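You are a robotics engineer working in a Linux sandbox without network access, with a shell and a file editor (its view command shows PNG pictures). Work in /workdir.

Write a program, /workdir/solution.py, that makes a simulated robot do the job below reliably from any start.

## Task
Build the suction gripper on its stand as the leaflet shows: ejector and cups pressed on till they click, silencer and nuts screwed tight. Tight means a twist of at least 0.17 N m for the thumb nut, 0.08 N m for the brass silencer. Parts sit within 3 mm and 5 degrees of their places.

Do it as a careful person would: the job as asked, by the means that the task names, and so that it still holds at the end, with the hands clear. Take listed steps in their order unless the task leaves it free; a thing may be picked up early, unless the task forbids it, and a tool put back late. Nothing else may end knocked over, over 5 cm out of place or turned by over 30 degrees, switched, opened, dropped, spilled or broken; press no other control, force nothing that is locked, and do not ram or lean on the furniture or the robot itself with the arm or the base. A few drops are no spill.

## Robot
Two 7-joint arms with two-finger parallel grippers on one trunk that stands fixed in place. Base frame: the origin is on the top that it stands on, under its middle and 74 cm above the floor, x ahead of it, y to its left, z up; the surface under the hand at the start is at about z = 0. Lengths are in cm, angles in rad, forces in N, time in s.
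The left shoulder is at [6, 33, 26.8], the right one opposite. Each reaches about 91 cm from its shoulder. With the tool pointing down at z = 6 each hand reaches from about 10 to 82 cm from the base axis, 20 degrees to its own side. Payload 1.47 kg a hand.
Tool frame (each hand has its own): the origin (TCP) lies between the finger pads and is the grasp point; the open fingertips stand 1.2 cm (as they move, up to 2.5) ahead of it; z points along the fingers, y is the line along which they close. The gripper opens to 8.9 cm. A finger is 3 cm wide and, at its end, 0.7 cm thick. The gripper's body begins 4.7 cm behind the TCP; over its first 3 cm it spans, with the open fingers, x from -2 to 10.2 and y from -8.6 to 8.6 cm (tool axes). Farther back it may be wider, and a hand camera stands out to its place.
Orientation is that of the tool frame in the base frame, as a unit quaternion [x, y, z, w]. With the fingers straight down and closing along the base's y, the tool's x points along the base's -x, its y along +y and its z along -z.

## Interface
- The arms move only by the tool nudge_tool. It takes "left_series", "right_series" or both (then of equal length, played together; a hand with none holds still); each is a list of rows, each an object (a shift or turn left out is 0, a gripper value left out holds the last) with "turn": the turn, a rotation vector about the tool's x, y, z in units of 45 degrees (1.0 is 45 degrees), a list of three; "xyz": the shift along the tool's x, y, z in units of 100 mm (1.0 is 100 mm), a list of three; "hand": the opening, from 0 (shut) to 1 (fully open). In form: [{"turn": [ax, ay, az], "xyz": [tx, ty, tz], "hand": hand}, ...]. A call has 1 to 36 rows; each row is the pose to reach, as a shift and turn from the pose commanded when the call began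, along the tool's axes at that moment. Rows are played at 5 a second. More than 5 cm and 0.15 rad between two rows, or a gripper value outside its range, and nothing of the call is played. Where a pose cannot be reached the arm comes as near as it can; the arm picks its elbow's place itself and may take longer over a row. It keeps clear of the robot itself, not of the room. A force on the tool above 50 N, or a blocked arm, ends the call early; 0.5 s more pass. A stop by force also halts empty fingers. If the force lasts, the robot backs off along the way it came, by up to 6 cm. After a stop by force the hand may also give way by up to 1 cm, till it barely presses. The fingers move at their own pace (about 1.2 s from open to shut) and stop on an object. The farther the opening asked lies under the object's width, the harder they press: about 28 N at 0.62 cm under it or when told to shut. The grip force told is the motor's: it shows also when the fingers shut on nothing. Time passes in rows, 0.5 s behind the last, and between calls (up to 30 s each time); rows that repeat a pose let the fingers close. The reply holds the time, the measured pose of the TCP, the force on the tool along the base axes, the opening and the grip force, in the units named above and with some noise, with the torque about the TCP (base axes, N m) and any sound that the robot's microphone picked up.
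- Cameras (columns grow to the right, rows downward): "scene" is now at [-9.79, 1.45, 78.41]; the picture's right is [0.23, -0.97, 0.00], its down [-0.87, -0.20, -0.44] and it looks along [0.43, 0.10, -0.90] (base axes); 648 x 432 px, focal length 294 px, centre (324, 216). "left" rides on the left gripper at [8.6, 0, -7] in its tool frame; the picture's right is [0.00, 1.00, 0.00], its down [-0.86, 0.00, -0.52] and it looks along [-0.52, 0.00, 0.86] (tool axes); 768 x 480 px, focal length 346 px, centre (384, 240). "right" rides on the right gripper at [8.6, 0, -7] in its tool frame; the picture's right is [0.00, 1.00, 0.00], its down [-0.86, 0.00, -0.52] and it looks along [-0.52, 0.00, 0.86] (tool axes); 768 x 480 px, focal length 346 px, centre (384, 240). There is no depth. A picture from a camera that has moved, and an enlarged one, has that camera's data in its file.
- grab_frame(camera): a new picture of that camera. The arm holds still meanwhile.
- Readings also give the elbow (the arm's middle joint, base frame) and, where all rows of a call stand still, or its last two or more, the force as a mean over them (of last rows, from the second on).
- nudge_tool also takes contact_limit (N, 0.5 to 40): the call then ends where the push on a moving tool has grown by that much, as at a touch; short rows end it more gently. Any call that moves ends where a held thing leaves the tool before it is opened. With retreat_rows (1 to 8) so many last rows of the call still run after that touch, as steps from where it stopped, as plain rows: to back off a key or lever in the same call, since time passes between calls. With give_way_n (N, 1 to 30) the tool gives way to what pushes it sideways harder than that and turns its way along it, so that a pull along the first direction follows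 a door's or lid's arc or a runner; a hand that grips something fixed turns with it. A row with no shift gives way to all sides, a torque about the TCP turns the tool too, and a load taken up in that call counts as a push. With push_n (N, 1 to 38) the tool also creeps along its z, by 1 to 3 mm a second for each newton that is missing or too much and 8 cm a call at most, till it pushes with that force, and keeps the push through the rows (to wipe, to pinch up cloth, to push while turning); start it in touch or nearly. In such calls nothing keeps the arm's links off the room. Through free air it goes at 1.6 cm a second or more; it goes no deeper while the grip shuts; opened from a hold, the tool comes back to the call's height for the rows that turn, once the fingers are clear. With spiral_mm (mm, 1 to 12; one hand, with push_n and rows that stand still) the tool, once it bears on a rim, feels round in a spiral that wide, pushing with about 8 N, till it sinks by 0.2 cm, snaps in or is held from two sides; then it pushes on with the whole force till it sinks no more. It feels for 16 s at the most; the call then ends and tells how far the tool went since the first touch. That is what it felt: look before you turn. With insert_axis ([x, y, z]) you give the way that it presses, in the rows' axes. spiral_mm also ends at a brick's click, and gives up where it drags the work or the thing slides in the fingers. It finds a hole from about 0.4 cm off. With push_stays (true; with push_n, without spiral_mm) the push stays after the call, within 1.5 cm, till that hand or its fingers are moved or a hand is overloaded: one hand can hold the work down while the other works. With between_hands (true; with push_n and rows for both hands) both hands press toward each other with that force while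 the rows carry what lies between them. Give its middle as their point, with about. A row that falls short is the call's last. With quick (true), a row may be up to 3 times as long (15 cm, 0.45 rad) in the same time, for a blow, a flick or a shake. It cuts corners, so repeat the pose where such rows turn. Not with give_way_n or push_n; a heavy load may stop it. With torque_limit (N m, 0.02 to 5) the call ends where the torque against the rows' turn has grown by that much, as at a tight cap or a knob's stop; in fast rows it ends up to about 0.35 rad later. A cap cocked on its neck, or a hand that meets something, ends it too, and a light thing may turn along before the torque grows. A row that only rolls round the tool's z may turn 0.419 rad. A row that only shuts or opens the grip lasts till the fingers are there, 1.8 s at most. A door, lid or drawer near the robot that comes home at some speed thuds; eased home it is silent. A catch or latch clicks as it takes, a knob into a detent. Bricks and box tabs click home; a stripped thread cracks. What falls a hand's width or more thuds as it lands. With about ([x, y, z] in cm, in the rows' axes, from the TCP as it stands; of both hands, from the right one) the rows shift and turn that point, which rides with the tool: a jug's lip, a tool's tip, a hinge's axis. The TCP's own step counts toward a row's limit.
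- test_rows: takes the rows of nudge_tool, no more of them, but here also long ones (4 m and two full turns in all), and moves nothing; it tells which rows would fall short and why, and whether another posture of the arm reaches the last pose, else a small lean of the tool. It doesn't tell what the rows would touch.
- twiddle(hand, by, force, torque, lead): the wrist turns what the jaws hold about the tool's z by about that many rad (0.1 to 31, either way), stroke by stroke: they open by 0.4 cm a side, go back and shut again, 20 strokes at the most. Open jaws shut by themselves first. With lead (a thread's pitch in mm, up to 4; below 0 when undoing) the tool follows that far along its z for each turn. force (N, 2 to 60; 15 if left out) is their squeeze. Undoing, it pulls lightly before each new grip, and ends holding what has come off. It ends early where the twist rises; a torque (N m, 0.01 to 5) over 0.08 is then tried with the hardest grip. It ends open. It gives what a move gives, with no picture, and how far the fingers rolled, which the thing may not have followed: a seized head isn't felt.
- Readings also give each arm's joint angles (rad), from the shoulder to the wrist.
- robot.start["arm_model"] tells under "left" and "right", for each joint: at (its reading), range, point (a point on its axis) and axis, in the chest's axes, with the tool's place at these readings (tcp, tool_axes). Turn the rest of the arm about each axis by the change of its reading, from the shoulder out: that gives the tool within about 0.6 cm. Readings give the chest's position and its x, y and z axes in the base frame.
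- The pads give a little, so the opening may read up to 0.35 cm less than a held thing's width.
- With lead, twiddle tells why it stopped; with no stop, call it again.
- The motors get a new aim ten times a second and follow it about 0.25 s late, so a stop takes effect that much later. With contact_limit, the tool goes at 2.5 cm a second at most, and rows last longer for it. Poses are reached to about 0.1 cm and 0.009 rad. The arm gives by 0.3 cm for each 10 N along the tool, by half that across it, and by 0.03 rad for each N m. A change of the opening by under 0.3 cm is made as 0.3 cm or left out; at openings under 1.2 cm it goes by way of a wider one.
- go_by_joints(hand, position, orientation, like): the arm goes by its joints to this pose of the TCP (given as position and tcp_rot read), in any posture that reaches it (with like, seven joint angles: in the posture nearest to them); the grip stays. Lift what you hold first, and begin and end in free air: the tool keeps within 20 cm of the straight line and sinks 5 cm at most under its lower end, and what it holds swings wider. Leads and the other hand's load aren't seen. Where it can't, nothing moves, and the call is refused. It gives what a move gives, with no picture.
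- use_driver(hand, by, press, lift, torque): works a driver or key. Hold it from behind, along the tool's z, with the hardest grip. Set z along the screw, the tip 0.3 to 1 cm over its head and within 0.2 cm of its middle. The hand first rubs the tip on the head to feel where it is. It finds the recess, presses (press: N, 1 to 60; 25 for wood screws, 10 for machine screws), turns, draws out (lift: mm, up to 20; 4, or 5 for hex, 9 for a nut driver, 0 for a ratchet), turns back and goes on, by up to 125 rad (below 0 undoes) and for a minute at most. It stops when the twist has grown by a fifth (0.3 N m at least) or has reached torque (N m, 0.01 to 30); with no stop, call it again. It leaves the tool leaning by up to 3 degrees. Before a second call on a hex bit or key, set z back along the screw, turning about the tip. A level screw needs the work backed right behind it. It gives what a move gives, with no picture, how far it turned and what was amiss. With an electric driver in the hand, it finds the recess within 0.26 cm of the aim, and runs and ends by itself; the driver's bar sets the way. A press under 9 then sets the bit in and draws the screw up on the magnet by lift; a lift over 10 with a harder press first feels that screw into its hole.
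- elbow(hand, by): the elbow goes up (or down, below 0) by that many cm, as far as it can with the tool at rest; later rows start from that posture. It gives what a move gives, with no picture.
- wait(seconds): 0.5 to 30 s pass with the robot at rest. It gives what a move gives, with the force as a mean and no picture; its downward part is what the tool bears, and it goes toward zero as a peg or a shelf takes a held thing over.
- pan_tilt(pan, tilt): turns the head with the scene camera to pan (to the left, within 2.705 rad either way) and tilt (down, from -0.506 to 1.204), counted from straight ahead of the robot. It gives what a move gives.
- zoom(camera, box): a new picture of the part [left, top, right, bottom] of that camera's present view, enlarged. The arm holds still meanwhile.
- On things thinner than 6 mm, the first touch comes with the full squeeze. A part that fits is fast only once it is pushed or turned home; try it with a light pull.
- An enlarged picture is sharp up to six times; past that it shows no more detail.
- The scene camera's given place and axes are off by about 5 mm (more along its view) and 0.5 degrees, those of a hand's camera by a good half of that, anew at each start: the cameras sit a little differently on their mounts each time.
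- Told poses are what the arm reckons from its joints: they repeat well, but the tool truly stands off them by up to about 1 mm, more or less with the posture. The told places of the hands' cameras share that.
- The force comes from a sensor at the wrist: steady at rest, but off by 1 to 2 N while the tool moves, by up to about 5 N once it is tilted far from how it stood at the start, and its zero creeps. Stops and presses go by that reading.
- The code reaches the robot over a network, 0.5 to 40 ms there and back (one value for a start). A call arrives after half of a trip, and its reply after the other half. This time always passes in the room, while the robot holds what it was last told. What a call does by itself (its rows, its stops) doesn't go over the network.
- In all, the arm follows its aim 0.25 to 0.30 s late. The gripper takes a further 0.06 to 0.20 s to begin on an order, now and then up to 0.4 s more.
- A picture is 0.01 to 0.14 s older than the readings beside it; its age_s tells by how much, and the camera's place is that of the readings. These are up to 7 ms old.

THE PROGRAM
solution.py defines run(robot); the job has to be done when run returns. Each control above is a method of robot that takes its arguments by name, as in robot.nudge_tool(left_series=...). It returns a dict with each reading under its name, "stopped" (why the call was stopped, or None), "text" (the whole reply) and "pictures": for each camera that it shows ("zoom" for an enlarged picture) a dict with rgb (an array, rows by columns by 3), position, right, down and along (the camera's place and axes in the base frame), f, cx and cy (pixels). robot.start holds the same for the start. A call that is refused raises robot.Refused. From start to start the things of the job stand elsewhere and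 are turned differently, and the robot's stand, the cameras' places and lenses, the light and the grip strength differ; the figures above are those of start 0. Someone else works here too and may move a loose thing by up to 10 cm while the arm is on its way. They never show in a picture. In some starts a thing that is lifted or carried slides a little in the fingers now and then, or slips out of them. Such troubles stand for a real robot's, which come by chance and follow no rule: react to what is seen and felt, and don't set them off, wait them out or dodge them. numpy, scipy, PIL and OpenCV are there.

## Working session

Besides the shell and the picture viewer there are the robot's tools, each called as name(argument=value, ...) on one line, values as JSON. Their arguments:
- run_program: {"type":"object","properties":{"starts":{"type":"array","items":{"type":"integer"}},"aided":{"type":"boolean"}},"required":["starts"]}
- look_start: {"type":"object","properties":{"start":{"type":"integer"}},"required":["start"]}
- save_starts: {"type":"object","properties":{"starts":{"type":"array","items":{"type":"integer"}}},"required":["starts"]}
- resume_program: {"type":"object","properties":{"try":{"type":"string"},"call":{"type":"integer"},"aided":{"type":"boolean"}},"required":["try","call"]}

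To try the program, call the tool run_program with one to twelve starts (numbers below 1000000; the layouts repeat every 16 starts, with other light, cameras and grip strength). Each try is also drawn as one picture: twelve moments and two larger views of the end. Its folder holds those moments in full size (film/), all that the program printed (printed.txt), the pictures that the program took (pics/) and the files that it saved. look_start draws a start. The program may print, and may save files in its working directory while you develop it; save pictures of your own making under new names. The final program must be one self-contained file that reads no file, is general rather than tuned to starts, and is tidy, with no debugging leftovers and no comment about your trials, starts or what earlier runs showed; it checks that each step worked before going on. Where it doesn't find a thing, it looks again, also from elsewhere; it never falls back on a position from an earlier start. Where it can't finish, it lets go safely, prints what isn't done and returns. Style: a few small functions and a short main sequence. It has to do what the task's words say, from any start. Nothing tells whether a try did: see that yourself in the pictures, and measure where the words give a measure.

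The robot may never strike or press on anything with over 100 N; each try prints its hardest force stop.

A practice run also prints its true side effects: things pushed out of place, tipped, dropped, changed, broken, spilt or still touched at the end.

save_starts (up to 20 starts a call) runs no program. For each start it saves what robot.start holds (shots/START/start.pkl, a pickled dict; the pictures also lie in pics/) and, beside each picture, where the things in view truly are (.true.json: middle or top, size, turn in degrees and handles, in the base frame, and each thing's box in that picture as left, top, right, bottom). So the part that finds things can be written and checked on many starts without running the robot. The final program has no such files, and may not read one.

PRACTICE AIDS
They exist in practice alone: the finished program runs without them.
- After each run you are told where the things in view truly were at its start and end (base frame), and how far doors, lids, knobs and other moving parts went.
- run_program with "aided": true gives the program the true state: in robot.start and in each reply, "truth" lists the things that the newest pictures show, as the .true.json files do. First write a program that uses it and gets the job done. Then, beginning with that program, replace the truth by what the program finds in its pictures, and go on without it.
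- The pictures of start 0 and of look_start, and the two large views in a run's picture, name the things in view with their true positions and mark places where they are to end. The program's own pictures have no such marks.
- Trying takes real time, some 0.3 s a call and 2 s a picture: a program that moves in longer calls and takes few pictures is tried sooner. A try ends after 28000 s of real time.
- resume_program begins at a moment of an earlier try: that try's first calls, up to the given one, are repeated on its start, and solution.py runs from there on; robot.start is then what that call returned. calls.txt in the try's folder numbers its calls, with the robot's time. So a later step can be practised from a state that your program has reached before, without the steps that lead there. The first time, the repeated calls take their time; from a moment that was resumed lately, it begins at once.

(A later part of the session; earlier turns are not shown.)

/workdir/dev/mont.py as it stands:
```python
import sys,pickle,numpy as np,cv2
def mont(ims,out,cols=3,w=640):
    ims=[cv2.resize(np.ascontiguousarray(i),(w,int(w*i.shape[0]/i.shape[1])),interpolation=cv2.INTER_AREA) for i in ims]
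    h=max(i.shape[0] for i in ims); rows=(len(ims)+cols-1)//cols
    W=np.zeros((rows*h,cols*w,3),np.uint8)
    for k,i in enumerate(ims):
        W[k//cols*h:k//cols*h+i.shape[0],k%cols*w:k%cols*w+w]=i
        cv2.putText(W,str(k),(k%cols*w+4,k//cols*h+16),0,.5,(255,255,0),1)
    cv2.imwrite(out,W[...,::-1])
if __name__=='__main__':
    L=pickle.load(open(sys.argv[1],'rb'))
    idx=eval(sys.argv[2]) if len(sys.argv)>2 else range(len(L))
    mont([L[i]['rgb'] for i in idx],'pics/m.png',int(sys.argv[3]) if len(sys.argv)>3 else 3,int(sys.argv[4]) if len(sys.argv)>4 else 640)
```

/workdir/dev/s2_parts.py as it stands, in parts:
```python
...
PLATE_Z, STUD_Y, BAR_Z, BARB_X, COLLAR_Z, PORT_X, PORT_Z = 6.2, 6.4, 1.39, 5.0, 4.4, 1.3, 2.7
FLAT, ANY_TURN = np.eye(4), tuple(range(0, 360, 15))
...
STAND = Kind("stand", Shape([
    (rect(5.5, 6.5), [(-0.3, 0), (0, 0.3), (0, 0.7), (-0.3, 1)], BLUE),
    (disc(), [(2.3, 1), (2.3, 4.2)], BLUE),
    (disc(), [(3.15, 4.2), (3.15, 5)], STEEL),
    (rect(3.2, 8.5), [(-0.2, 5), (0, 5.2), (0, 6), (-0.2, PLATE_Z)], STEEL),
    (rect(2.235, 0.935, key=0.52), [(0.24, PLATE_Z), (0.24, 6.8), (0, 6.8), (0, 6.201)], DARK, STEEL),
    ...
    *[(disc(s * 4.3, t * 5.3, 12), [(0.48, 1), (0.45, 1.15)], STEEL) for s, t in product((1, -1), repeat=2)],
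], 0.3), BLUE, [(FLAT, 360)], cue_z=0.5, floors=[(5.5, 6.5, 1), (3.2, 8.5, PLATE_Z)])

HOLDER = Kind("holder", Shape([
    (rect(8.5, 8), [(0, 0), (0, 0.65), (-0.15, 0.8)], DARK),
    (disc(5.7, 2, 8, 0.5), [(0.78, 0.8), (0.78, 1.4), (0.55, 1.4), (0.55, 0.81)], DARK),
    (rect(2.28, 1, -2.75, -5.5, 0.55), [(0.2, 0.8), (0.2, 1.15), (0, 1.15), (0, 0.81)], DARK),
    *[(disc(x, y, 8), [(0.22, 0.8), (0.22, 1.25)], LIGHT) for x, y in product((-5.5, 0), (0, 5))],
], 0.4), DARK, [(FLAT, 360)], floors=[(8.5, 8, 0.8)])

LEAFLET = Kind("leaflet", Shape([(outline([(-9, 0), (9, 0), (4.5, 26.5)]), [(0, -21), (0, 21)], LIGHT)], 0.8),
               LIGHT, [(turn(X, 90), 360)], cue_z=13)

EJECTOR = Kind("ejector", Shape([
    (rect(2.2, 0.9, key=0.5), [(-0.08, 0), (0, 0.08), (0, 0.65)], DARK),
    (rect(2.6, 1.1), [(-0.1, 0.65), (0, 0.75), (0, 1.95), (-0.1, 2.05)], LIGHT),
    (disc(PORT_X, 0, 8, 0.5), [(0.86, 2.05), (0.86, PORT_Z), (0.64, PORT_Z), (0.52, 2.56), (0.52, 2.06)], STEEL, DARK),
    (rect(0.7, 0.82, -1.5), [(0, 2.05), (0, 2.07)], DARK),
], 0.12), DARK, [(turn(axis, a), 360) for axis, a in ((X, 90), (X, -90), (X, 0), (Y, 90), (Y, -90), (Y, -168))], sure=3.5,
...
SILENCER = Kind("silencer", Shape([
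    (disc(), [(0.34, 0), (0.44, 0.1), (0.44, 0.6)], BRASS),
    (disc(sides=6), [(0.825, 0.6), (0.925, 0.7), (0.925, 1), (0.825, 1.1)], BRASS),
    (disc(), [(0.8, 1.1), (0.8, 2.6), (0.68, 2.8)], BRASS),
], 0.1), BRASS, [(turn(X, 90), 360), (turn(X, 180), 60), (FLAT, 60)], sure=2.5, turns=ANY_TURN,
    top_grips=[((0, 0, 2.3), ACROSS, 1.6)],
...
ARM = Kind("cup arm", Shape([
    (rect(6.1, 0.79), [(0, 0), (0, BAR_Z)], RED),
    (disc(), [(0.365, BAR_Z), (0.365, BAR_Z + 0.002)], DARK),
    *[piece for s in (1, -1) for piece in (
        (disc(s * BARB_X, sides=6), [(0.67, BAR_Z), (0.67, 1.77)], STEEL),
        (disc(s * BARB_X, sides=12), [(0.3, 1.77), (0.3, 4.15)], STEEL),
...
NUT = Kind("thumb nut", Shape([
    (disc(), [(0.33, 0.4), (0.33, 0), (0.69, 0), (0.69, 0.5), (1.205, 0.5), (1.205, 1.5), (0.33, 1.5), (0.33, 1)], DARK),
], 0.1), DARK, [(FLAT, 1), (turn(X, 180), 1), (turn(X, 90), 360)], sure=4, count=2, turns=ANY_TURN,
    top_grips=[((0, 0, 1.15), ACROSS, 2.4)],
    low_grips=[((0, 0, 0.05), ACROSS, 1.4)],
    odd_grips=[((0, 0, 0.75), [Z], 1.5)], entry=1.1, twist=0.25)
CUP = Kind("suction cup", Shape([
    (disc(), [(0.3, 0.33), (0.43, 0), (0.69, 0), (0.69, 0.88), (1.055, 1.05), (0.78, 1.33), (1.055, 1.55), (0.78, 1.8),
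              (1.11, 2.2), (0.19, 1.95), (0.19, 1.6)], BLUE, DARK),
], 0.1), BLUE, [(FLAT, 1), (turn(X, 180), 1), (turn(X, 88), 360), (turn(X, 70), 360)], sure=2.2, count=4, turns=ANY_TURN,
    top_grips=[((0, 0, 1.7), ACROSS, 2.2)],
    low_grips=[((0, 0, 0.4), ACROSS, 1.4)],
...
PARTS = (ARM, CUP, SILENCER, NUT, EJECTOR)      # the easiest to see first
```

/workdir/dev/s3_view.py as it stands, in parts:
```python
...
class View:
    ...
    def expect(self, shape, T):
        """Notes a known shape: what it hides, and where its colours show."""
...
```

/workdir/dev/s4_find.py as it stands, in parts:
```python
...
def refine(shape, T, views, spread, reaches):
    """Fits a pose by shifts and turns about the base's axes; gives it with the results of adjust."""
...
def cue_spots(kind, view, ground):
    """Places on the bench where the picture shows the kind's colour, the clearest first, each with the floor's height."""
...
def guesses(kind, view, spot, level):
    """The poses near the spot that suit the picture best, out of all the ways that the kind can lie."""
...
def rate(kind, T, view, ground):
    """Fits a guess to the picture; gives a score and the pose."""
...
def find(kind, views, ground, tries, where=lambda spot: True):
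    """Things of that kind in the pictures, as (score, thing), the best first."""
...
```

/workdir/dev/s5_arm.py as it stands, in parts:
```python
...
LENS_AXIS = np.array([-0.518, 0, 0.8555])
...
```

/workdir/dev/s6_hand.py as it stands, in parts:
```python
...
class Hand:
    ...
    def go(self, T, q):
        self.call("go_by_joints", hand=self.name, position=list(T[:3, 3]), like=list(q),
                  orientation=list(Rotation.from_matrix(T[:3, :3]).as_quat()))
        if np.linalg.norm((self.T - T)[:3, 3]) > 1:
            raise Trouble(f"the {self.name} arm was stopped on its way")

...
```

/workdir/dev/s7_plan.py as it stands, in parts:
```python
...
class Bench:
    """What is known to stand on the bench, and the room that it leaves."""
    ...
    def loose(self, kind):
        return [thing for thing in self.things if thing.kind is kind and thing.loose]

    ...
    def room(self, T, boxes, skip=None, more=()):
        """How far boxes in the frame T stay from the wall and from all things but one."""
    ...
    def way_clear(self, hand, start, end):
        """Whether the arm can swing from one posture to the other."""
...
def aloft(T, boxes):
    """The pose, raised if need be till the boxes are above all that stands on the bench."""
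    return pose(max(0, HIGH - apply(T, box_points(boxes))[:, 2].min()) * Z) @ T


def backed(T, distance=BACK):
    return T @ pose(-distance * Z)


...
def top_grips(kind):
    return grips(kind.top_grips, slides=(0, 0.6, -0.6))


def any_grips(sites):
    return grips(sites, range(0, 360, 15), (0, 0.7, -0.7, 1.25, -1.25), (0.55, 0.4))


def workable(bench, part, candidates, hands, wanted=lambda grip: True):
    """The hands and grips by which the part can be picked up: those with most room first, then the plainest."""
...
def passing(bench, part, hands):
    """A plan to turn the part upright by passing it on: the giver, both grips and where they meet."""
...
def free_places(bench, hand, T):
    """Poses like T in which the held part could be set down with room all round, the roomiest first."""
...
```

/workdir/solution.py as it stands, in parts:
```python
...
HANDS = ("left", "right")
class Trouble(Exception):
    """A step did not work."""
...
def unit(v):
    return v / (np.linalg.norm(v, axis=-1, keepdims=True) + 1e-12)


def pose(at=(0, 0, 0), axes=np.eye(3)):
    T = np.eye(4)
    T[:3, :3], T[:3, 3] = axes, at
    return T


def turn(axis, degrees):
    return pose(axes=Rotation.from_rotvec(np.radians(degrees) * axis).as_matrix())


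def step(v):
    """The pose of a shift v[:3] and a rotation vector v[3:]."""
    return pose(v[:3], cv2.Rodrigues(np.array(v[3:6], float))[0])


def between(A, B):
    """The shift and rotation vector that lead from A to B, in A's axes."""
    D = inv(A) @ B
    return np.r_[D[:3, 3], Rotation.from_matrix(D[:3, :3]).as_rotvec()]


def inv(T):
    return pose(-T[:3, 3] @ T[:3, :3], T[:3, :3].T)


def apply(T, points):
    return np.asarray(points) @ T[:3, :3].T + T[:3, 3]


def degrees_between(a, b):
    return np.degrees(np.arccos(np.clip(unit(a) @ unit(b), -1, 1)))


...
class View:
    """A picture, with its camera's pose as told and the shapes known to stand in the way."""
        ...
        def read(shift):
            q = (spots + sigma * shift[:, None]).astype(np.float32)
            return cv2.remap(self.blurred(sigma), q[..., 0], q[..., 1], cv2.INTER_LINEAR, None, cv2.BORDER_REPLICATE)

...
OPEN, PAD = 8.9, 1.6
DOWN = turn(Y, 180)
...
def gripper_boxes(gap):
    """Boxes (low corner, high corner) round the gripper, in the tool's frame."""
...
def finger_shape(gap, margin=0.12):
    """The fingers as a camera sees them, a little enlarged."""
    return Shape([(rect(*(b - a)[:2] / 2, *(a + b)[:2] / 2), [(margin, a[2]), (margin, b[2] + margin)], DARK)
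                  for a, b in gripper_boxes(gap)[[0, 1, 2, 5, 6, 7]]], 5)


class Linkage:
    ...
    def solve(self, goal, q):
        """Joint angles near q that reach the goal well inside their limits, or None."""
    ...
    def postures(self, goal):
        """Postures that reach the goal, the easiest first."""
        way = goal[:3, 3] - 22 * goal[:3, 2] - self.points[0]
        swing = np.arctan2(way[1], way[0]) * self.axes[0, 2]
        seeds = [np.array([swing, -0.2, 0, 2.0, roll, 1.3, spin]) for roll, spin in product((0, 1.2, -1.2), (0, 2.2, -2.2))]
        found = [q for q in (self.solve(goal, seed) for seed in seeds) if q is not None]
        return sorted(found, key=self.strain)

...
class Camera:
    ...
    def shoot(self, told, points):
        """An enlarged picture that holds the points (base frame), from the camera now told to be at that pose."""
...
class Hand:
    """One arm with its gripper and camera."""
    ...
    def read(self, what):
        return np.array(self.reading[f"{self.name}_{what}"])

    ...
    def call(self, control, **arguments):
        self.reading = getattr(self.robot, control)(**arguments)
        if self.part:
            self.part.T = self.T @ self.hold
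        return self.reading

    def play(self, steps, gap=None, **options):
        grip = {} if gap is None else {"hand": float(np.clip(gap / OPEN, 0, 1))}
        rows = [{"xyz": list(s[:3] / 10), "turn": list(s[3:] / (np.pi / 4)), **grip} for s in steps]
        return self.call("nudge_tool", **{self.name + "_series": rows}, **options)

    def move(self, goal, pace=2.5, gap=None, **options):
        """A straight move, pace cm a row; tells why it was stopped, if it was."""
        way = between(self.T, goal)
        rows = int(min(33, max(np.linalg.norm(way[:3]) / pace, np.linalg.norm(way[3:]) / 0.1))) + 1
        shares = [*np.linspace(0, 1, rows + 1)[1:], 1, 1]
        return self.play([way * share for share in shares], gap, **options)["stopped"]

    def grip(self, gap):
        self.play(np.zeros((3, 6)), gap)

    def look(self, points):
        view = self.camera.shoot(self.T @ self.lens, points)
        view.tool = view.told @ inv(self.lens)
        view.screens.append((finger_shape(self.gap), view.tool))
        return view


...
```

```bash
cd /workdir/dev; cat > s8_job.py <<'EOF'


# ---------------------------------------------------------------- moving and looking about

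def travel(bench, hand, goal, work=None):
    """Swings the arm to a pose in free air, in a posture from which it can go on to the pose of work."""
    for via in ((), (hand.home,), (pose((28, 16 * hand.side, 36)) @ DOWN,)):
        stops = [(T, hand.linkage.postures(T)[0]) for T in via]
        for q in bench.postures(hand, goal if work is None else work)[:5]:
            legs = [(hand.T, hand.q), *stops, (goal, hand.linkage.solve(goal, q))]
            if legs[-1][1] is not None and all(bench.way_clear(hand, a[1], b[1]) for a, b in zip(legs, legs[1:])):
                for leg in legs[1:]:
                    hand.go(*leg)
                return
    raise Trouble(f"the {hand.name} arm has no free way")


def rise(hand):
    """Draws the hand back along its fingers and lifts it to the height for travel."""
    if aloft(hand.T, hand.boxes)[2, 3] > hand.T[2, 3] + 0.5:
        if hand.T[2, 2] > -0.995:
            hand.move(backed(hand.T), pace=1.5)
        hand.move(aloft(hand.T, hand.boxes), pace=1.5)


def park(bench, hand):
    if np.linalg.norm((hand.T - hand.home)[:3, 3]) > 2:
        rise(hand)
        travel(bench, hand, hand.home)


def come_to(bench, hand, T, work, gap=None):
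    """Brings the hand down to T from above, with the other hand out of the way."""
    park(bench, bench.other(hand))
    rise(hand)
    travel(bench, hand, aloft(T, hand.boxes), work)
    if hand.move(T, gap=gap, contact_limit=8) or np.linalg.norm((hand.T - T)[:3, 3]) > 0.5:
        raise Trouble(f"the {hand.name} hand did not get down")


def ball(middle, radius):
    return middle + radius * np.r_[np.eye(3), -np.eye(3)]


def with_screens(view, things):
    for thing in things:
        view.expect(thing.kind.shape, thing.T)
    return view


def overview(bench, head):
    """Pictures of the whole bench, with the arms out of the way."""
    for hand in bench.hands:
        park(bench, hand)
    views = [head.shoot(head.told, [(x, y + side, 0) for x in (3, 60) for side in (-22, 22)]) for y in (-24, 0, 24)]
    return views + [hand.look([(x, hand.side * y, 0) for x in (5, 58) for y in (0, 46)]) for hand in bench.hands]


def views_of_stand(bench, hand):
    """Pictures of the stand from all round."""
    views = []
    for yaw, back, height in ((90, 1, 21), (180, -1, 25), (-90, 1, 21), (0, 4, 31)):
        T = pose(bench.stand.T[:3, 3] + height * Z) @ turn(Z, yaw) @ DOWN @ pose(back * X)
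        if bench.room(T, hand.boxes) > 2 and bench.postures(hand, T):
            come_to(bench, hand, T, T, OPEN)
            views.append(hand.look(bench.stand.cloud))
    return views


def calibrate(camera, views, stand, stand_spread, mount_spread):
    """Fits the camera's seat and the stand's place to the pictures together."""
    start, mount = stand.T, camera.mount
    spread = np.r_[stand_spread, stand_spread, 0.003, 3e-4, 3e-4, stand_spread / 20, mount_spread]

    def place(x):
        return [inv(view.told @ mount @ step(x[6:])) @ start @ key @ step(x) for view in views]

    fits = []
    for key in (FLAT, turn(Z, 180))[:1 + (stand_spread > 0.5)]:
        fits.append((*adjust(STAND.shape, views, place, spread, (1.5, 1, 0.6, 0.4, 0.25, 0.15, 0.1, 0.1)), key))
    x, share, _, key = max(fits, key=lambda fit: fit[2])
    if share < 0.2:
        raise Trouble(f"the {camera.name} camera does not see the stand")
    stand.T, camera.mount = start @ key @ step(x), mount @ step(x[6:])
    for view in views:
        view.camera = view.told @ camera.mount


def find_furniture(bench, head):
    """Finds the leaflet, the stand and the holder."""
    view = head.shoot(head.told, ball(30 * X, 60))
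    for kind in (LEAFLET, STAND, HOLDER):
        found = find(kind, [view], [], 6)
        if not found or found[0][0] < kind.sure:
            raise Trouble(f"the {kind.name} is not to be seen")
        setattr(bench, kind.name, found[0][1])
        bench.things.append(found[0][1])
        view.expect(kind.shape, found[0][1].T)


def find_parts(bench, views, tries, where):
    """Adds the parts that are still missing, as far as the pictures show them; tells whether all are known."""
    for view in views:
        with_screens(view, bench.things)
    for kind in PARTS:
        missing = kind.count - sum(thing.kind is kind for thing in bench.things)
        for score, part in find(kind, views, bench.ground, tries + missing, where) if missing else ():
            if missing and score > kind.sure and all(np.linalg.norm(other.cloud - part.middle, axis=1).min() > 1
                                                     for other in bench.things if other.kind in PARTS):
                missing -= 1
                bench.things.append(part)
                for view in views:
                    view.expect(kind.shape, part.T)
    return sum(thing.kind in PARTS for thing in bench.things) == sum(kind.count for kind in PARTS)


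def get_to_know(bench, head):
    """Finds everything on the bench, and how the three cameras really sit."""
    for hand in sorted(bench.hands, key=lambda hand: -hand.side * hand.T[1, 3]):
        hand.go(hand.home, hand.linkage.postures(hand.home)[0])
    find_furniture(bench, head)
    far, near = overview(bench, head), []
    for hand, doubt in zip(bench.hands, (1, 0.1)):
        views = views_of_stand(bench, hand)
        calibrate(hand.camera, views, bench.stand, doubt, [0.3] * 3 + [0.006] * 3)
        far[3 + (hand.side < 0)].camera = far[3 + (hand.side < 0)].told @ hand.camera.mount
        near += views
    calibrate(head, far[:3], bench.stand, 0.001, [0.1, 0.1, 0.3, 0.01, 0.01, 0.003])
    bench.holder.T = refine(HOLDER.shape, bench.holder.T, far[:3], (1, 1, 0.01, 0.002, 0.002, 0.1), (2, 1.2, 0.7, 0.4, 0.3))[0]
    if not find_parts(bench, far, 3, lambda spot: spot[2] < 5):
        find_parts(bench, near, 12, lambda spot: spot[2] < 5)


# ---------------------------------------------------------------- picking up

def look_at(bench, hand, part):
    """Finds the part anew from close by; tells whether it lies as it was thought to."""
    view = with_screens(hand.look(ball(part.middle, part.kind.shape.radius + 2)), [t for t in bench.things if t is not part])
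    found = find(part.kind, [view], bench.ground, 4, lambda spot: np.linalg.norm(spot - part.middle) < part.kind.shape.radius + 1.5)
    if not found or found[0][0] < part.kind.sure:
        bench.things.remove(part)
        raise Trouble(f"the {part.kind.name} is gone")
    T = min((found[0][1].T @ turn(Z, a) for a in part.kind.turns), key=lambda T: np.abs(T - part.T)[:3, :3].sum())
    change, part.T = between(part.T, T), T
    return np.linalg.norm(change[:3]) < 0.8 and np.linalg.norm(change[3:]) < 0.25


def close_on(hand, part, grip):
    """Moves in from the pose for looking, and shuts the fingers on the part."""
    T = part.T @ grip.tool
    hand.move(backed(T, 5), gap=grip.width + grip.spare)
    if hand.move(T, contact_limit=5):
        hand.move(backed(T))
        raise Trouble(f"the fingers met something on the way to the {part.kind.name}")
    hand.grip(grip.width - 1)
    if abs(hand.gap - grip.width + 0.15) > 0.45:
        hand.grip(grip.width + grip.spare)
        raise Trouble(f"the fingers missed the {part.kind.name}")
    hand.part, hand.hold = part, inv(hand.T) @ part.T


def check_hold(hand, view):
    """Measures how the part sits between the fingers."""
    shape, start = hand.part.kind.shape, hand.hold
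    middle = apply(start, shape.middle)

    def held(x):
        return pose(middle) @ step(x) @ pose(-middle) @ start

    x, share, _ = adjust(shape, [view], lambda x: [inv(view.camera) @ view.tool @ held(x)],
                         np.array([0.1, 0.05, 0.05, 0.02, 0.05, 0.02]), (0.5, 0.35, 0.2, 0.12, 0.08, 0.08))
    if share < 0.25:
        raise Trouble(f"the {hand.part.kind.name} is not seen in the fingers")
    hand.hold = held(x)
    hand.part.T = hand.T @ hand.hold


def let_go(hand, spare=1.2):
    hand.part = None
    hand.grip(hand.gap + spare)


def pass_on(bench, giver, giving, taking, T):
    """Hands the part to the other hand in mid-air."""
    taker, part = bench.other(giver), giver.part
    rise(giver)
    travel(bench, giver, T @ giving.tool)
    giver.move(T @ giving.tool)
    check_hold(giver, giver.look(ball(part.middle, part.kind.shape.radius + 1)))
    giver.move(T @ inv(giver.hold))
    travel(bench, taker, backed(T @ taking.tool, BACK + 3), T @ taking.tool)
    taker.move(backed(part.T @ taking.tool), gap=taking.width + taking.spare)
    view = taker.look(ball(part.middle, part.kind.shape.radius + 1))
    view.expect(finger_shape(giver.gap, 0.25), giver.T)
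    part.T = refine(part.kind.shape, part.T, [view], [0.04] * 3 + [0.01] * 3, (0.4, 0.25, 0.15, 0.1))[0]
    close_on(taker, part, taking)
    let_go(giver)
    giver.move(backed(giver.T, BACK + 3), pace=1.5)
    return taker


def set_down(bench, hand, T):
    """Puts the part that lay at T down the same way up, where there is room round it."""
    for place in free_places(bench, hand, T):
        tool = place @ inv(hand.hold)
        if bench.room(pose(0.2 * Z) @ tool, hand.boxes, hand.part) > 1.5 and bench.postures(hand, tool):
            come_to(bench, hand, pose(1.5 * Z) @ tool, tool)
            hand.move(pose(-0.3 * Z) @ tool, pace=0.15, contact_limit=3)
            let_go(hand)
            rise(hand)
            return
    raise Trouble("there is no free place on the bench")


def fetch(bench, part, fits):
    """Picks the part up so that a hand holds it from above, as it is to be mounted."""
    kind = part.kind
    for _ in range(5):
        hands = sorted(bench.hands, key=lambda hand: -hand.side * (part.middle[1] + 0.2 * hand.T[1, 3] + 0.2 * bench.other(hand).T[1, 3] * 0))
        direct = part.T[2, 2] > 0.9 and next(workable(bench, part, top_grips(kind), hands, fits), None)
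        plan = direct or passing(bench, part, hands)
        plan = plan or next(workable(bench, part, any_grips([*kind.top_grips, *kind.low_grips, *kind.odd_grips]), hands), None)
        if not plan:
            raise Trouble(f"there is no room to pick up the {kind.name}")
        hand, grip, *meeting = plan
        come_to(bench, hand, backed(part.T @ grip.tool), part.T @ grip.tool, grip.width + 3)
        if look_at(bench, hand, part):
            lay = part.T
            close_on(hand, part, grip)
            rise(hand)
            if direct or meeting:
                return hand if direct else pass_on(bench, hand, grip, *meeting)
            set_down(bench, hand, lay)
    raise Trouble(f"the {kind.name} could not be picked up")
EOF
cat > debug.py <<'EOF'


# ---- development only
import pickle, time, functools
np.set_printoptions(precision=2, suppress=True, linewidth=200)
LOG=[]; NCALL=[0]
class Spy:
    def __init__(s,r): s.r=r; s.start=r.start; s.Refused=r.Refused
    def __getattr__(s,k):
        def f(**a):
            NCALL[0]+=1
            r=getattr(s.r,k)(**a)
            n=a.get('hand') or ('left' if 'left_series' in a else 'right')
            if k=='zoom': LOG.append(dict(r['pictures']['zoom'],hand=a['camera'],call=NCALL[0]))
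            elif k!='pan_tilt':
                opt={q:v for q,v in a.items() if q not in('left_series','right_series','position','orientation','like','hand')}
                extra=[l for l in r['text'].split('\n') if not l.startswith(('left_','right_','time_s','chest','head pan')) and l.strip()]
                print(f"   #{NCALL[0]} {r['time_s']:.0f}s {k[:5]} {n[0]} {opt or ''} p{r[n+'_position']} F{r[n+'_force']} gap {r[n+'_finger_gap']}/{r[n+'_finger_force']}",r['stopped'] or '',' | '.join(extra)[:420])
            return r
        return f
def trace(name,fmt):
    g=globals(); f=g[name]
    @functools.wraps(f)
    def w(*a,**k):
        t=time.process_time()
        try: r=f(*a,**k)
        except Trouble as e: print(f'{name} TROUBLE {e}'); raise
        print(f'{name}:',fmt(r,*a,**k),f'({time.process_time()-t:.1f}s)'); return r
    g[name]=w
def ptxt(T): return f"{T[:3,3]} yaw {np.degrees(np.arctan2(T[1,0],T[0,0])):.1f} tilt {degrees_between(T[:3,2],Z):.1f}"
def btxt(A,B): b=between(A,B); return f"{b[:3]} {np.degrees(b[3:]).round(1)}"
_adjust=adjust; LAST=[None]
def adjust(*a):
    LAST[0]=_adjust(*a); return LAST[0]
trace('find',lambda r,kind,*a:f"{kind.name} "+'; '.join(f"{s:.1f} {t.middle.round(1)} t{degrees_between(t.T[:3,2],Z):.0f}" for s,t in r[:kind.count+1]))
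trace('calibrate',lambda r,c,v,st,*a:f"{c.name} n{len(v)} mount {btxt(FLAT,c.mount)} stand {ptxt(st.T)} share {LAST[0][1]:.2f}")
trace('check_hold',lambda r,h,v:f"{h.part.kind.name} x {LAST[0][0][:3]} {np.degrees(LAST[0][0][3:]).round(1)} share {LAST[0][1]:.2f} pic {len(LOG)-1}")
trace('look_at',lambda r,b,h,p:f"{r} {ptxt(p.T)} pic {len(LOG)-1}")
EOF
cat > x1.py <<'EOF'

def hover(bench,hand,host,seat):
    part=hand.part; kind=part.kind
    def tool(a,up): return host.T@pose(up*Z)@seat@turn(Z,a)@inv(hand.hold)
    ok=[a for a in kind.turns if bench.room(tool(a,0),gripper_boxes(hand.gap+1.2),part)>.3]
    ok.sort(key=lambda a:unit((tool(a,0)[:3,3]-hand.linkage.points[0])[:2])@tool(a,0)[:2,0])
    a=next(a for a in ok if bench.postures(hand,tool(a,0)))
    come_to(bench,hand,tool(a,kind.entry+1.2),tool(a,0))
    view=hand.look(np.r_[part.cloud,ball((host.T@seat)[:3,3],3)])
    check_hold(hand,view)
    with_screens(view,[t for t in bench.things if t is not host])
    T,share,_=refine(host.kind.shape,host.T,[view],(.1,.1,.02,.001,.001,.01),(.3,.2,.12,.08,.08))
    print('host',btxt(host.T,T),round(share,2)); host.T=T
    hand.move(tool(a,kind.entry+.3),pace=.5)
    hand.move(tool(a,-.3),pace=.12,contact_limit=5)
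    print('short',btxt(tool(a,0),hand.T))
    return tool(a,0)
def after(bench,hand,part,host,seat):
    part.loose=False; part.T=host.T@seat@turn(Z,min(part.kind.turns,key=lambda a:np.abs(host.T@seat@turn(Z,a)-part.T).sum()))
    hand.part=None; hand.move(backed(hand.T,5),pace=1)
    view=with_screens(hand.look(ball(part.middle,part.kind.shape.radius+1.5)),[t for t in bench.things if t is not part])
    T,share,_=refine(part.kind.shape,part.T,[view],(.03,.03,.3,.02,.02,.03),(.6,.4,.25,.15,.1,.08))
    print('AFTER',part.kind.name,btxt(part.T,T),round(share,2),'pic',len(LOG)-1)
def run(robot):
    robot=Spy(robot)
    try:
        bench=Bench([Hand(robot,n) for n in HANDS]); head=Camera(robot,'scene')
        robot.pan_tilt(pan=0,tilt=1.1); head.told=View(robot.grab_frame(camera='scene')['pictures']['scene'],1).told
        get_to_know(bench,head)
        st=bench.stand; done={}
        for kind,host,seat in [(EJECTOR,st,pose(PLATE_Z*Z)),(SILENCER,EJECTOR,pose((PORT_X,0,PORT_Z-.6))),(ARM,st,pose((0,STUD_Y,PLATE_Z))),(NUT,st,pose((0,STUD_Y,PLATE_Z+BAR_Z))),(CUP,ARM,pose((BARB_X,0,COLLAR_Z)))]:
            host=done.get(host,host); part=bench.loose(kind)[0]; print('=====',kind.name)
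            hand=fetch(bench,part,lambda g:True)
            G=hover(bench,hand,host,seat)
            if kind.push:
                hand.play(np.zeros((10,6)),push_n=kind.push); print('short',btxt(G,hand.T))
            if kind.twist:
                hand.part=None
                hand.call('twiddle',hand=hand.name,by=31,torque=kind.twist,lead=1.0); print('short',btxt(G,hand.T))
                hand.call('twiddle',hand=hand.name,by=31,torque=kind.twist,lead=1.0); print('short',btxt(G,hand.T))
            else: let_go(hand)
            after(bench,hand,part,host,seat); done[kind]=part
    finally:
        pickle.dump(LOG,open('log.pkl','wb'))
EOF
python3 - <<'EOF'
p='s8_job.py'; s=open(p).read()
s=s.replace("-hand.side * (part.middle[1] + 0.2 * hand.T[1, 3] + 0.2 * bench.other(hand).T[1, 3] * 0))","abs(hand.T[1, 3]) / 4 - hand.side * part.middle[1])")
open(p,'w').write(s)
p='s2_parts.py'; s=open(p).read()
s=s.replace("cue_z=13)","sure=1.5, cue_z=13)").replace("[(FLAT, 360)], cue_z=0.5","[(FLAT, 360)], sure=1.5, cue_z=0.5").replace("[(FLAT, 360)], floors=[(8.5","[(FLAT, 360)], sure=1.5, floors=[(8.5")
open(p,'w').write(s)
p='debug.py'; s=open(p).read()
s=s.replace("elif k!='pan_tilt':","elif k not in('pan_tilt','grab_frame'):")
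open(p,'w').write(s)
EOF
cat s[0-8]_*.py debug.py x1.py > ../solution.py; cd ..; python3 -c "import solution"
```

```text
(no output)
```

run_program(starts=[0])

```text
start 0: the program crashed; ended at 302 s after 100 calls; force stops 0; side effects: none; picture: runs/010_start0/film.png
truly, at the start (base frame, cm): cup arm middle [37.7, 8.7, 2.6], turned -132.0 degrees; cup arm middle [24.1, 31.0, 2.6], turned -68.0 degrees; thumb nut middle [33.5, 27.9, 0.8], turned -10.0 degrees; suction cup middle [32.0, -13.0, 1.9], turned -66.0 degrees; suction cup middle [10.5, 15.3, 1.1], turned 26.0 degrees; thumb nut middle [41.3, 31.3, 0.8], turned -90.0 degrees; suction cup middle [28.8, 2.4, 1.1], turned 91.0 degrees; suction cup middle [42.5, -3.6, 1.1], turned -107.0 degrees; vacuum ejector middle [13.1, 5.8, 1.1], turned -116.0 degrees; brass silencer middle [25.0, -22.9, 0.8], turned 144.0 degrees; leaflet middle [57.2, 23.6, 13.3], turned -82.0 degrees; cup holder middle [27.0, -7.5, 0.7], turned -90.0 degrees
truly, at the end (base frame, cm): cup arm middle [37.7, 8.7, 2.6], turned -132.0 degrees; cup arm middle [24.1, 31.0, 2.6], turned -68.0 degrees; thumb nut middle [33.5, 27.9, 0.8], turned -10.0 degrees; suction cup middle [32.0, -13.0, 1.9], turned -66.0 degrees; suction cup middle [10.5, 15.3, 1.1], turned 26.0 degrees; thumb nut middle [41.3, 31.3, 0.8], turned -90.0 degrees; suction cup middle [28.8, 2.4, 1.1], turned 91.0 degrees; suction cup middle [42.5, -3.6, 1.1], turned -107.0 degrees; vacuum ejector middle [25.0, 15.0, 7.6], turned -90.0 degrees; brass silencer middle [26.3, 15.0, 9.7], turned 47.0 degrees; cup holder middle [27.0, -7.5, 0.7], turned -90.0 degrees; leaflet middle [57.2, 23.6, 13.3], turned -82.0 degrees
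z of: [6.283, -0.349]
   #92 208s nudge r {'contact_limit': 5} p[26.32, 14.97, 13.01] F[-0.2, -0.3, 0.4] gap 1.59/23.7 stopped in row 8 (right hand): the force on the tool changed by as much as was asked; the commanded pose now lies on the row's line, as far along as the tool got right joints allow a turn about the tool's z of: [6.283, -0.349] | stopped in row 8 (right hand): the force on the tool changed by as much as was asked; the commanded pose now lies on the row's line, as far along as the tool got
short [ 0.06  0.01 -0.32] [ 0.1 -0.1 -0.1]
   #93 278s twidd r {'by': 31, 'torque': 0.12, 'lead': 1.0} p[26.35, 15.0, 12.79] F[0.2, -0.2, -0.3] gap 2.43/0.1 the twist at the wrist rose to the torque asked for fingers rolled: 18.448 | strokes: 8 | stopped: the twist at the wrist rose to the torque asked for
short [ 0.02  0.01 -0.1 ] [  0.2  -0.1 122.5]
   #94 291s twidd r {'by': 31, 'torque': 0.12, 'lead': 1.0} p[26.36, 15.03, 12.77] F[0.4, -0.4, -0.4] gap 2.43/0.0 the twist at the wrist rose to the torque asked for fingers rolled: 0.017 | strokes: 2 | stopped: the twist at the wrist rose to the torque asked for
short [-0.01  0.03 -0.08] [  0.1  -0.1 135. ]
   #95 293s nudge r  p[26.33, 15.02, 17.77] F[0.6, -0.3, -0.2] gap 2.43/0.1  right joints allow a turn about the tool's z of: [3.491, -3.316]
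AFTER silencer [ 0.01 -0.01  0.04] [0.2 0.2 0.4] 0.6 pic 23
===== cup arm
   #97 296s go_by r  p[29.91, -44.03, 32.01] F[0.5, -0.4, -0.5] gap 2.43/0.0  
   #98 298s go_by l  p[37.77, 8.53, 18.04] F[0.0, -0.2, -0.6] gap 3.0/0.0  
   #99 302s nudge l {'contact_limit': 8} p[37.77, 8.69, 10.15] F[0.5, 0.0, -0.3] gap 4.59/0.1  left joints allow a turn about the tool's z of: [2.967, -2.967]
find: cup arm -0.1 [38.2  8.4  2.6] t1; -0.2 [35.6  8.   1.4] t92; -0.4 [35.9  7.9  1.1] t92 (0.6s)
look_at TROUBLE the cup arm is gone
Traceback (most recent call last):
  File "solution.py", line 1197, in run
    hand=fetch(bench,part,lambda g:True)
  File "solution.py", line 1119, in fetch
    if look_at(bench, hand, part):
       ~~~~~~~^^^^^^^^^^^^^^^^^^^
  File "solution.py", line 1152, in w
    try: r=f(*a,**k)
           ~^^^^^^^^
  File "solution.py", line 1034, in look_at
    raise Trouble(f"the {part.kind.name} is gone")
<run_path>.Trouble: the cup arm is gone
```

```bash
cd /workdir; sed -e 's/ \(left\|right\) joints allow a turn about the tool.s z of: \[[^]]*\]//; s/; the commanded pose now lies.*//' runs/010_start0/printed.txt | grep -v -e 'go_by' | awk 'NR<14 && /nudge/ {next} {print}' | cut -c1-260 | head -90
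```

```text
find: leaflet 3.0 [56.9 22.6 13.3] t90; 2.2 [ 44.  -19.8  13.2] t90 (0.4s)
find: stand 4.9 [24.5 14.   4.4] t0; -0.4 [52.9  9.5  4.4] t0 (1.5s)
find: holder 6.9 [26.7 -8.3  0.7] t0 (0.7s)
calibrate: left n4 mount [ 0.25 -0.1  -0.17] [ 0.   0.1 -0. ] stand [24.97 14.97  0.  ] yaw 0.1 tilt 0.0 share 0.59 (0.7s)
calibrate: right n4 mount [ 0.23 -0.5  -0.28] [-0.   0.2  0.4] stand [25.08 15.04  0.  ] yaw -0.0 tilt 0.0 share 0.56 (0.4s)
calibrate: scene n3 mount [-0.01  0.02 -0.37] [ 0.3 -0.6 -0. ] stand [25.08 15.04  0.  ] yaw -0.0 tilt 0.0 share 0.21 (0.2s)
find: cup arm 5.1 [37.8  8.7  2.6] t1; 4.7 [24.1 31.   2.6] t0; 1.4 [23.4 32.9  0.8] t93 (2.7s)
find: suction cup 8.1 [ 32.2 -12.9   1.9] t0; 7.0 [28.9  2.4  1.1] t0; 6.4 [10.5 15.4  1.1] t0; 6.3 [42.6 -3.4  1.1] t0 (10.0s)
find: silencer 4.4 [ 25.1 -22.8   0.8] t90 (2.7s)
find: thumb nut 10.3 [41.4 31.5  0.7] t0; 10.2 [33.6 28.   0.7] t0; 3.1 [48.2 43.4  1.2] t90 (4.9s)
find: ejector 7.8 [13.2  5.8  1.1] t90; 3.2 [32.2  1.6  1.3] t0 (11.9s)
===== ejector
   #38 92s nudge l {'contact_limit': 8} p[13.17, 5.79, 9.96] F[0.3, 0.0, -0.3] gap 8.19/0.0 
find: ejector 11.3 [13.1  5.7  1.1] t90 (3.8s)
look_at: True [11.75  5.54  1.1 ] yaw -81.9 tilt 89.9 pic 14 (3.8s)
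   #40 96s nudge l  p[13.07, 5.72, 8.01] F[0.6, 0.2, 0.0] gap 6.81/0.0 
   #41 100s nudge l {'contact_limit': 5} p[13.09, 5.65, 2.88] F[0.6, 0.1, -0.6] gap 6.81/0.0 
   #42 101s nudge l  p[13.1, 5.66, 2.89] F[0.7, 0.2, -0.3] gap 5.19/26.2 
   #43 104s nudge l  p[13.11, 5.68, 18.41] F[0.3, 0.4, -0.5] gap 5.19/24.8 
   #45 110s nudge l  p[32.81, 0.27, 32.22] F[0.3, 0.4, -1.3] gap 5.19/25.3 
check_hold: ejector x [ 0.08  0.04 -0.01] [-0.1 -0.2  0.2] share 0.66 pic 15 (0.0s)
   #47 111s nudge l  p[32.8, 0.39, 32.22] F[0.4, 0.6, -1.1] gap 5.19/25.3 
   #49 114s nudge r  p[32.8, -7.42, 37.64] F[0.6, -0.4, -0.1] gap 3.75/0.1 
   #51 116s nudge r  p[32.87, -6.09, 36.21] F[0.0, -0.2, -0.4] gap 3.75/0.1 
   #52 118s nudge r {'contact_limit': 5} p[32.78, -2.52, 32.64] F[0.1, -0.5, -0.3] gap 3.75/0.1 
   #53 120s nudge r  p[32.79, -2.55, 32.63] F[0.3, -1.5, -0.2] gap 2.19/26.0 
   #54 122s nudge l  p[32.81, 0.41, 32.13] F[0.3, 0.2, -0.3] gap 6.39/0.0 
   #55 124s nudge l  p[32.85, 7.52, 39.2] F[0.7, 0.6, -0.1] gap 6.39/0.1 
   #58 135s nudge r {'contact_limit': 8} p[25.14, 14.99, 11.63] F[0.0, -0.2, 0.0] gap 2.19/26.4 
check_hold: ejector x [-0.04  0.07  0.  ] [ 0.3  0.  -0.1] share 0.58 pic 17 (0.0s)
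host [-0.03  0.02 -0.  ] [-0.  0. -0.] 0.49
   #60 136s nudge r  p[25.04, 15.03, 10.78] F[0.0, -0.4, 0.1] gap 2.19/26.6 
   #61 139s nudge r {'contact_limit': 5} p[25.11, 14.99, 9.98] F[0.0, -0.2, 0.7] gap 2.19/25.5 stopped in row 9 (right hand): the force on the tool changed by as much as was asked
short [-0.05  0.02 -0.13] [-0.1  0.  -0.1]
   #62 142s nudge r {'push_n': 32} p[25.07, 14.98, 9.86] F[-6.6, -17.7, 33.2] gap 2.19/26.8  | heard: snap
short [-0.01  0.01 -0.01] [ 0.1 -0.1  0. ]
   #63 143s nudge r  p[25.07, 14.97, 9.86] F[0.2, -0.5, 0.3] gap 3.39/0.1 
   #64 146s nudge r  p[25.12, 14.95, 13.19] F[0.2, -0.2, 0.0] gap 3.39/0.0 
AFTER ejector [-0.   -0.03  0.03] [0.1 0.  0. ] 0.56 pic 18
===== silencer
   #66 149s nudge r  p[25.08, 14.96, 17.93] F[0.3, -0.3, -0.2] gap 3.39/0.1 
   #69 162s nudge l {'contact_limit': 8} p[24.0, -24.31, 9.74] F[0.5, 0.4, -0.6] gap 4.8/0.0 
find: silencer 8.7 [ 25.  -22.9   0.8] t90 (0.9s)
look_at: True [ 24.18 -24.07   0.8 ] yaw 144.4 tilt 89.9 pic 19 (0.9s)
   #71 164s nudge l  p[24.0, -24.31, 7.78] F[0.4, 0.1, -0.6] gap 3.39/0.0 
   #72 167s nudge l {'contact_limit': 5} p[24.0, -24.32, 2.71] F[0.6, 0.2, -0.8] gap 3.39/0.1 
   #73 169s nudge l  p[23.99, -24.31, 2.71] F[0.6, 0.2, -0.5] gap 1.83/24.4 
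   #74 172s nudge l  p[23.98, -24.29, 18.27] F[0.4, 0.3, -0.7] gap 1.83/24.4 
   #76 178s nudge l  p[32.84, 1.58, 31.23] F[0.5, -0.3, -1.3] gap 1.83/24.3 
check_hold: silencer x [ 0.06 -0.04 -0.01] [-0.2 -0.4  0.3] share 0.73 pic 20 (0.0s)
   #78 179s nudge l  p[32.87, 1.58, 31.07] F[0.3, 0.0, -1.1] gap 1.83/24.0 
   #80 185s nudge r  p[32.84, -8.09, 38.04] F[-0.1, -0.1, -0.6] gap 3.12/0.0 
   #82 186s nudge r  p[32.84, -6.62, 36.69] F[0.3, -0.1, -0.4] gap 3.12/0.0 
   #83 189s nudge r {'contact_limit': 5} p[32.89, -3.08, 33.14] F[0.5, -0.1, -0.7] gap 3.12/0.1 
   #84 191s nudge r  p[32.89, -3.1, 33.13] F[0.4, -1.1, -0.5] gap 1.59/23.7 
   #85 193s nudge l  p[32.87, 1.6, 31.08] F[0.3, 0.3, -0.6] gap 3.0/0.0 
   #86 195s nudge l  p[32.88, 8.75, 38.09] F[0.1, -0.4, -0.7] gap 3.0/0.1 
   #89 204s nudge r {'contact_limit': 8} p[26.34, 15.03, 14.51] F[0.2, -0.2, -0.1] gap 1.59/24.0 
check_hold: silencer x [-0.02  0.04 -0.  ] [0.1 0.  0. ] share 0.28 pic 22 (0.0s)
host [ 0.01 -0.01  0.  ] [-0. -0.  0.] 0.55
   #91 206s nudge r  p[26.35, 14.96, 13.58] F[0.2, 0.0, -0.3] gap 1.59/24.4 
   #92 208s nudge r {'contact_limit': 5} p[26.32, 14.97, 13.01] F[-0.2, -0.3, 0.4] gap 1.59/23.7 stopped in row 8 (right hand): the force on the tool changed by as much as was asked
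short [ 0.06  0.01 -0.32] [ 0.1 -0.1 -0.1]
   #93 278s twidd r {'by': 31, 'torque': 0.12, 'lead': 1.0} p[26.35, 15.0, 12.79] F[0.2, -0.2, -0.3] gap 2.43/0.1 the twist at the wrist rose to the torque asked for fingers rolled: 18.448 | strokes: 8 | stopped: the twist at the wrist rose to the torque asked
short [ 0.02  0.01 -0.1 ] [  0.2  -0.1 122.5]
   #94 291s twidd r {'by': 31, 'torque': 0.12, 'lead': 1.0} p[26.36, 15.03, 12.77] F[0.4, -0.4, -0.4] gap 2.43/0.0 the twist at the wrist rose to the torque asked for fingers rolled: 0.017 | strokes: 2 | stopped: the twist at the wrist rose to the torque asked
short [-0.01  0.03 -0.08] [  0.1  -0.1 135. ]
   #95 293s nudge r  p[26.33, 15.02, 17.77] F[0.6, -0.3, -0.2] gap 2.43/0.1 
AFTER silencer [ 0.01 -0.01  0.04] [0.2 0.2 0.4] 0.6 pic 23
===== cup arm
   #99 302s nudge l {'contact_limit': 8} p[37.77, 8.69, 10.15] F[0.5, 0.0, -0.3] gap 4.59/0.1 
find: cup arm -0.1 [38.2  8.4  2.6] t1; -0.2 [35.6  8.   1.4] t92; -0.4 [35.9  7.9  1.1] t92 (0.6s)
look_at TROUBLE the cup arm is gone
Traceback (most recent call last):
  File "solution.py", line 1197, in run
    hand=fetch(bench,part,lambda g:True)
  File "solution.py", line 1119, in fetch
    if look_at(bench, hand, part):
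       ~~~~~~~^^^^^^^^^^^^^^^^^^^
  File "solution.py", line 1152, in w
    try: r=f(*a,**k)
           ~^^^^^^^^
  File "solution.py", line 1034, in look_at
    raise Trouble(f"the {part.kind.name} is gone")
<run_path>.Trouble: the cup arm is gone
```

```bash
cd /workdir; python3 dev/mont.py runs/010_start0/log.pkl "range(14,25)" 4 480
```

```text
(no output)
```

View /workdir/pics/m.png

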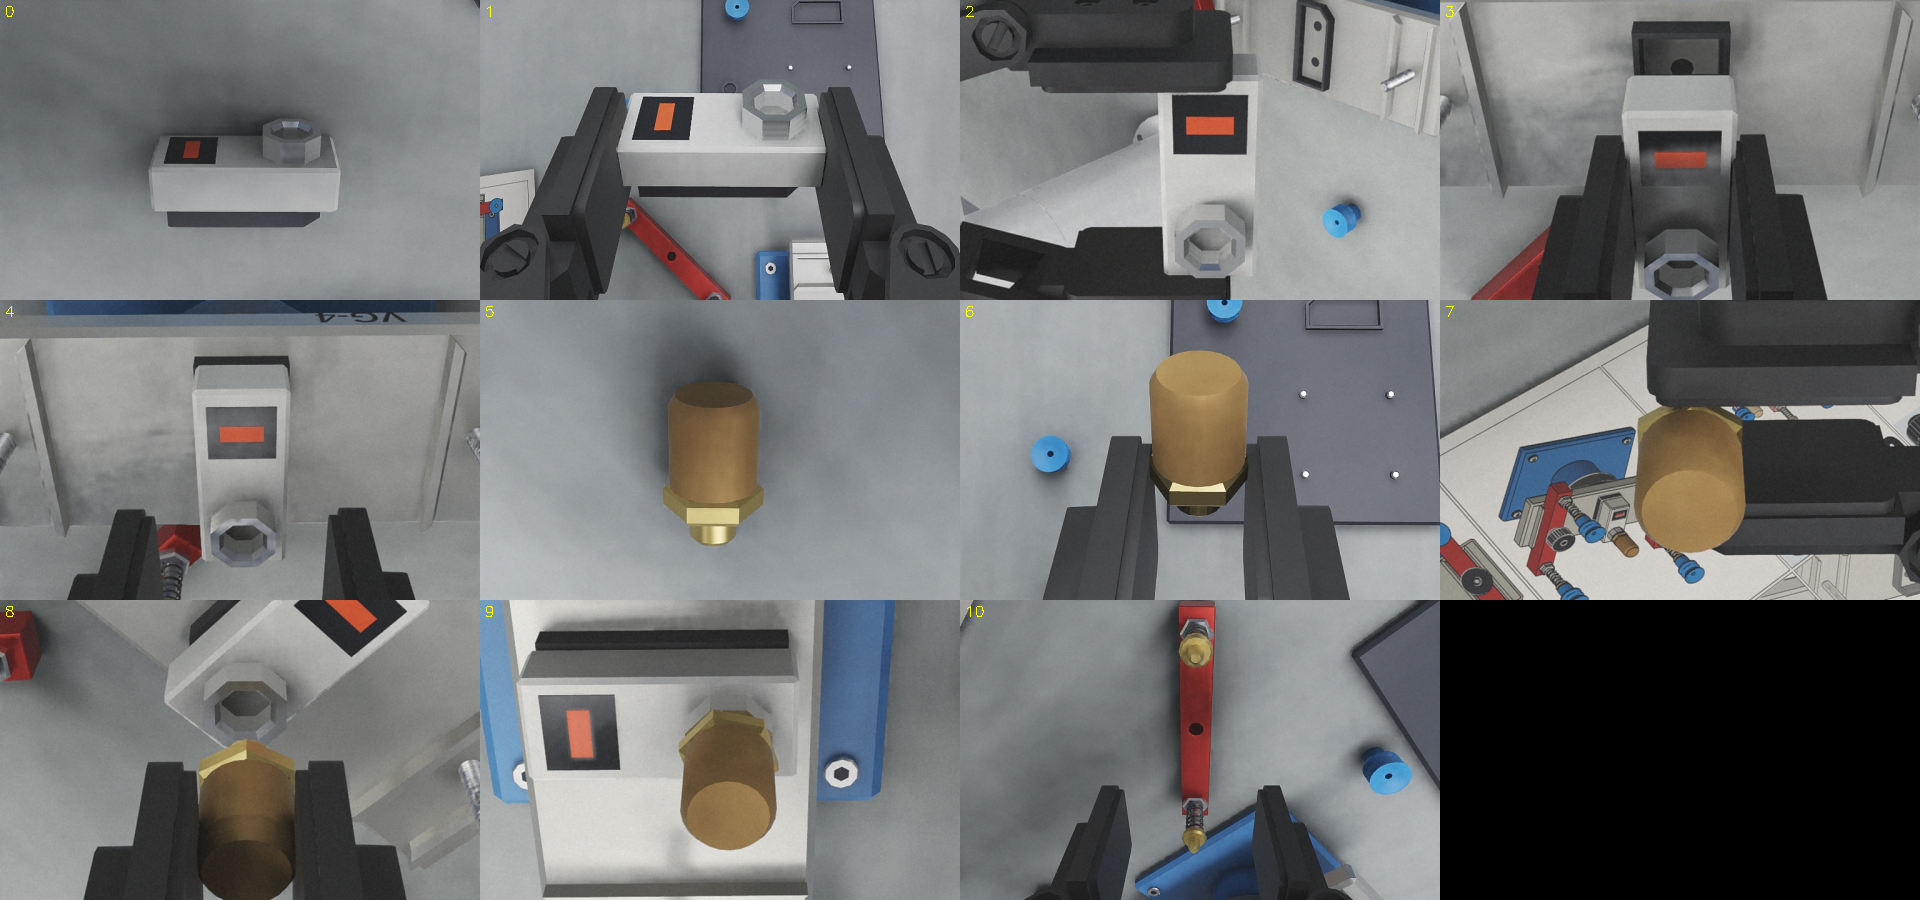

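```bash
cd /workdir/dev; cat > /tmp/p.py <<'EOF'
import sys; sys.path.insert(0,'/workdir/dev')
from lib import *
L=pickle.load(open('/workdir/runs/010_start0/log.pkl','rb'))
v=View(L[24],[140,144,147],step(np.array([.25,-.1,-.17,0,.0017,0])))
v.expect(finger_shape(4.59),v.told@inv(pose((8.6,0,-7),np.c_[Y,np.cross(LENS_AXIS,Y),LENS_AXIS])))
T0=pose((37.7,8.7,0))@turn(Z,-42); print(rate(ARM,T0,v,[])[0])
done=[]
for spot,level in cue_spots(ARM,v,[]):
    if any(np.linalg.norm(spot-d)<ARM.shape.radius for d in done): continue
    done.append(spot); print(spot)
    for g,T in guesses(ARM,v,spot,level):
        s,T2=rate(ARM,T,v,[]); b=between(T0,T); b2=between(T0,T2); print(round(g,1),b[:3],np.degrees(b[3:]).round(),'->',round(s,1),b2[:3],np.degrees(b2[3:]).round())
EOF
OMP_NUM_THREADS=1 timeout 400 python3 /tmp/p.py
```

```text
3.7479086694767854
[38.08  8.26  1.  ]
1.7 [0.67 0.21 0.  ] [  -0.   -0. -174.] -> -0.3 [0.66 0.02 0.  ] [   0.    1. -178.]
1.5 [-1.24  0.3   0.84] [92. -5. -5.] -> -0.2 [-1.07  0.76  0.85] [92. -0. -0.]
1.2 [-1.87 -0.49  0.84] [  7. 126. 122.] -> -0.4 [-1.45 -0.75  0.88] [  1. 128. 124.]
-0.0 [-7.32  2.02  0.84] [ 90. -24. -23.] -> -1.7 [-7.37  2.09  0.84] [ 89. -23. -23.]
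[32.9  12.81  1.  ]
2.1 [-1.96  0.64  0.84] [92.  5.  5.] -> 0.0 [-1.59  0.62  0.85] [92.  1.  1.]
1.8 [0.64 0.42 0.  ] [  0.   0. 174.] -> -0.2 [0.66 0.1  0.05] [ -1.   1. 177.]
1.5 [-1.   -0.58  0.84] [  7. 126. 122.] -> -0.3 [-0.82 -0.76  0.84] [  2. 129. 124.]
0.1 [-9.89 -0.91  0.  ] [  0.   0. 138.] -> -0.1 [-10.01  -0.85   0.01] [ -0.   0. 132.]
```

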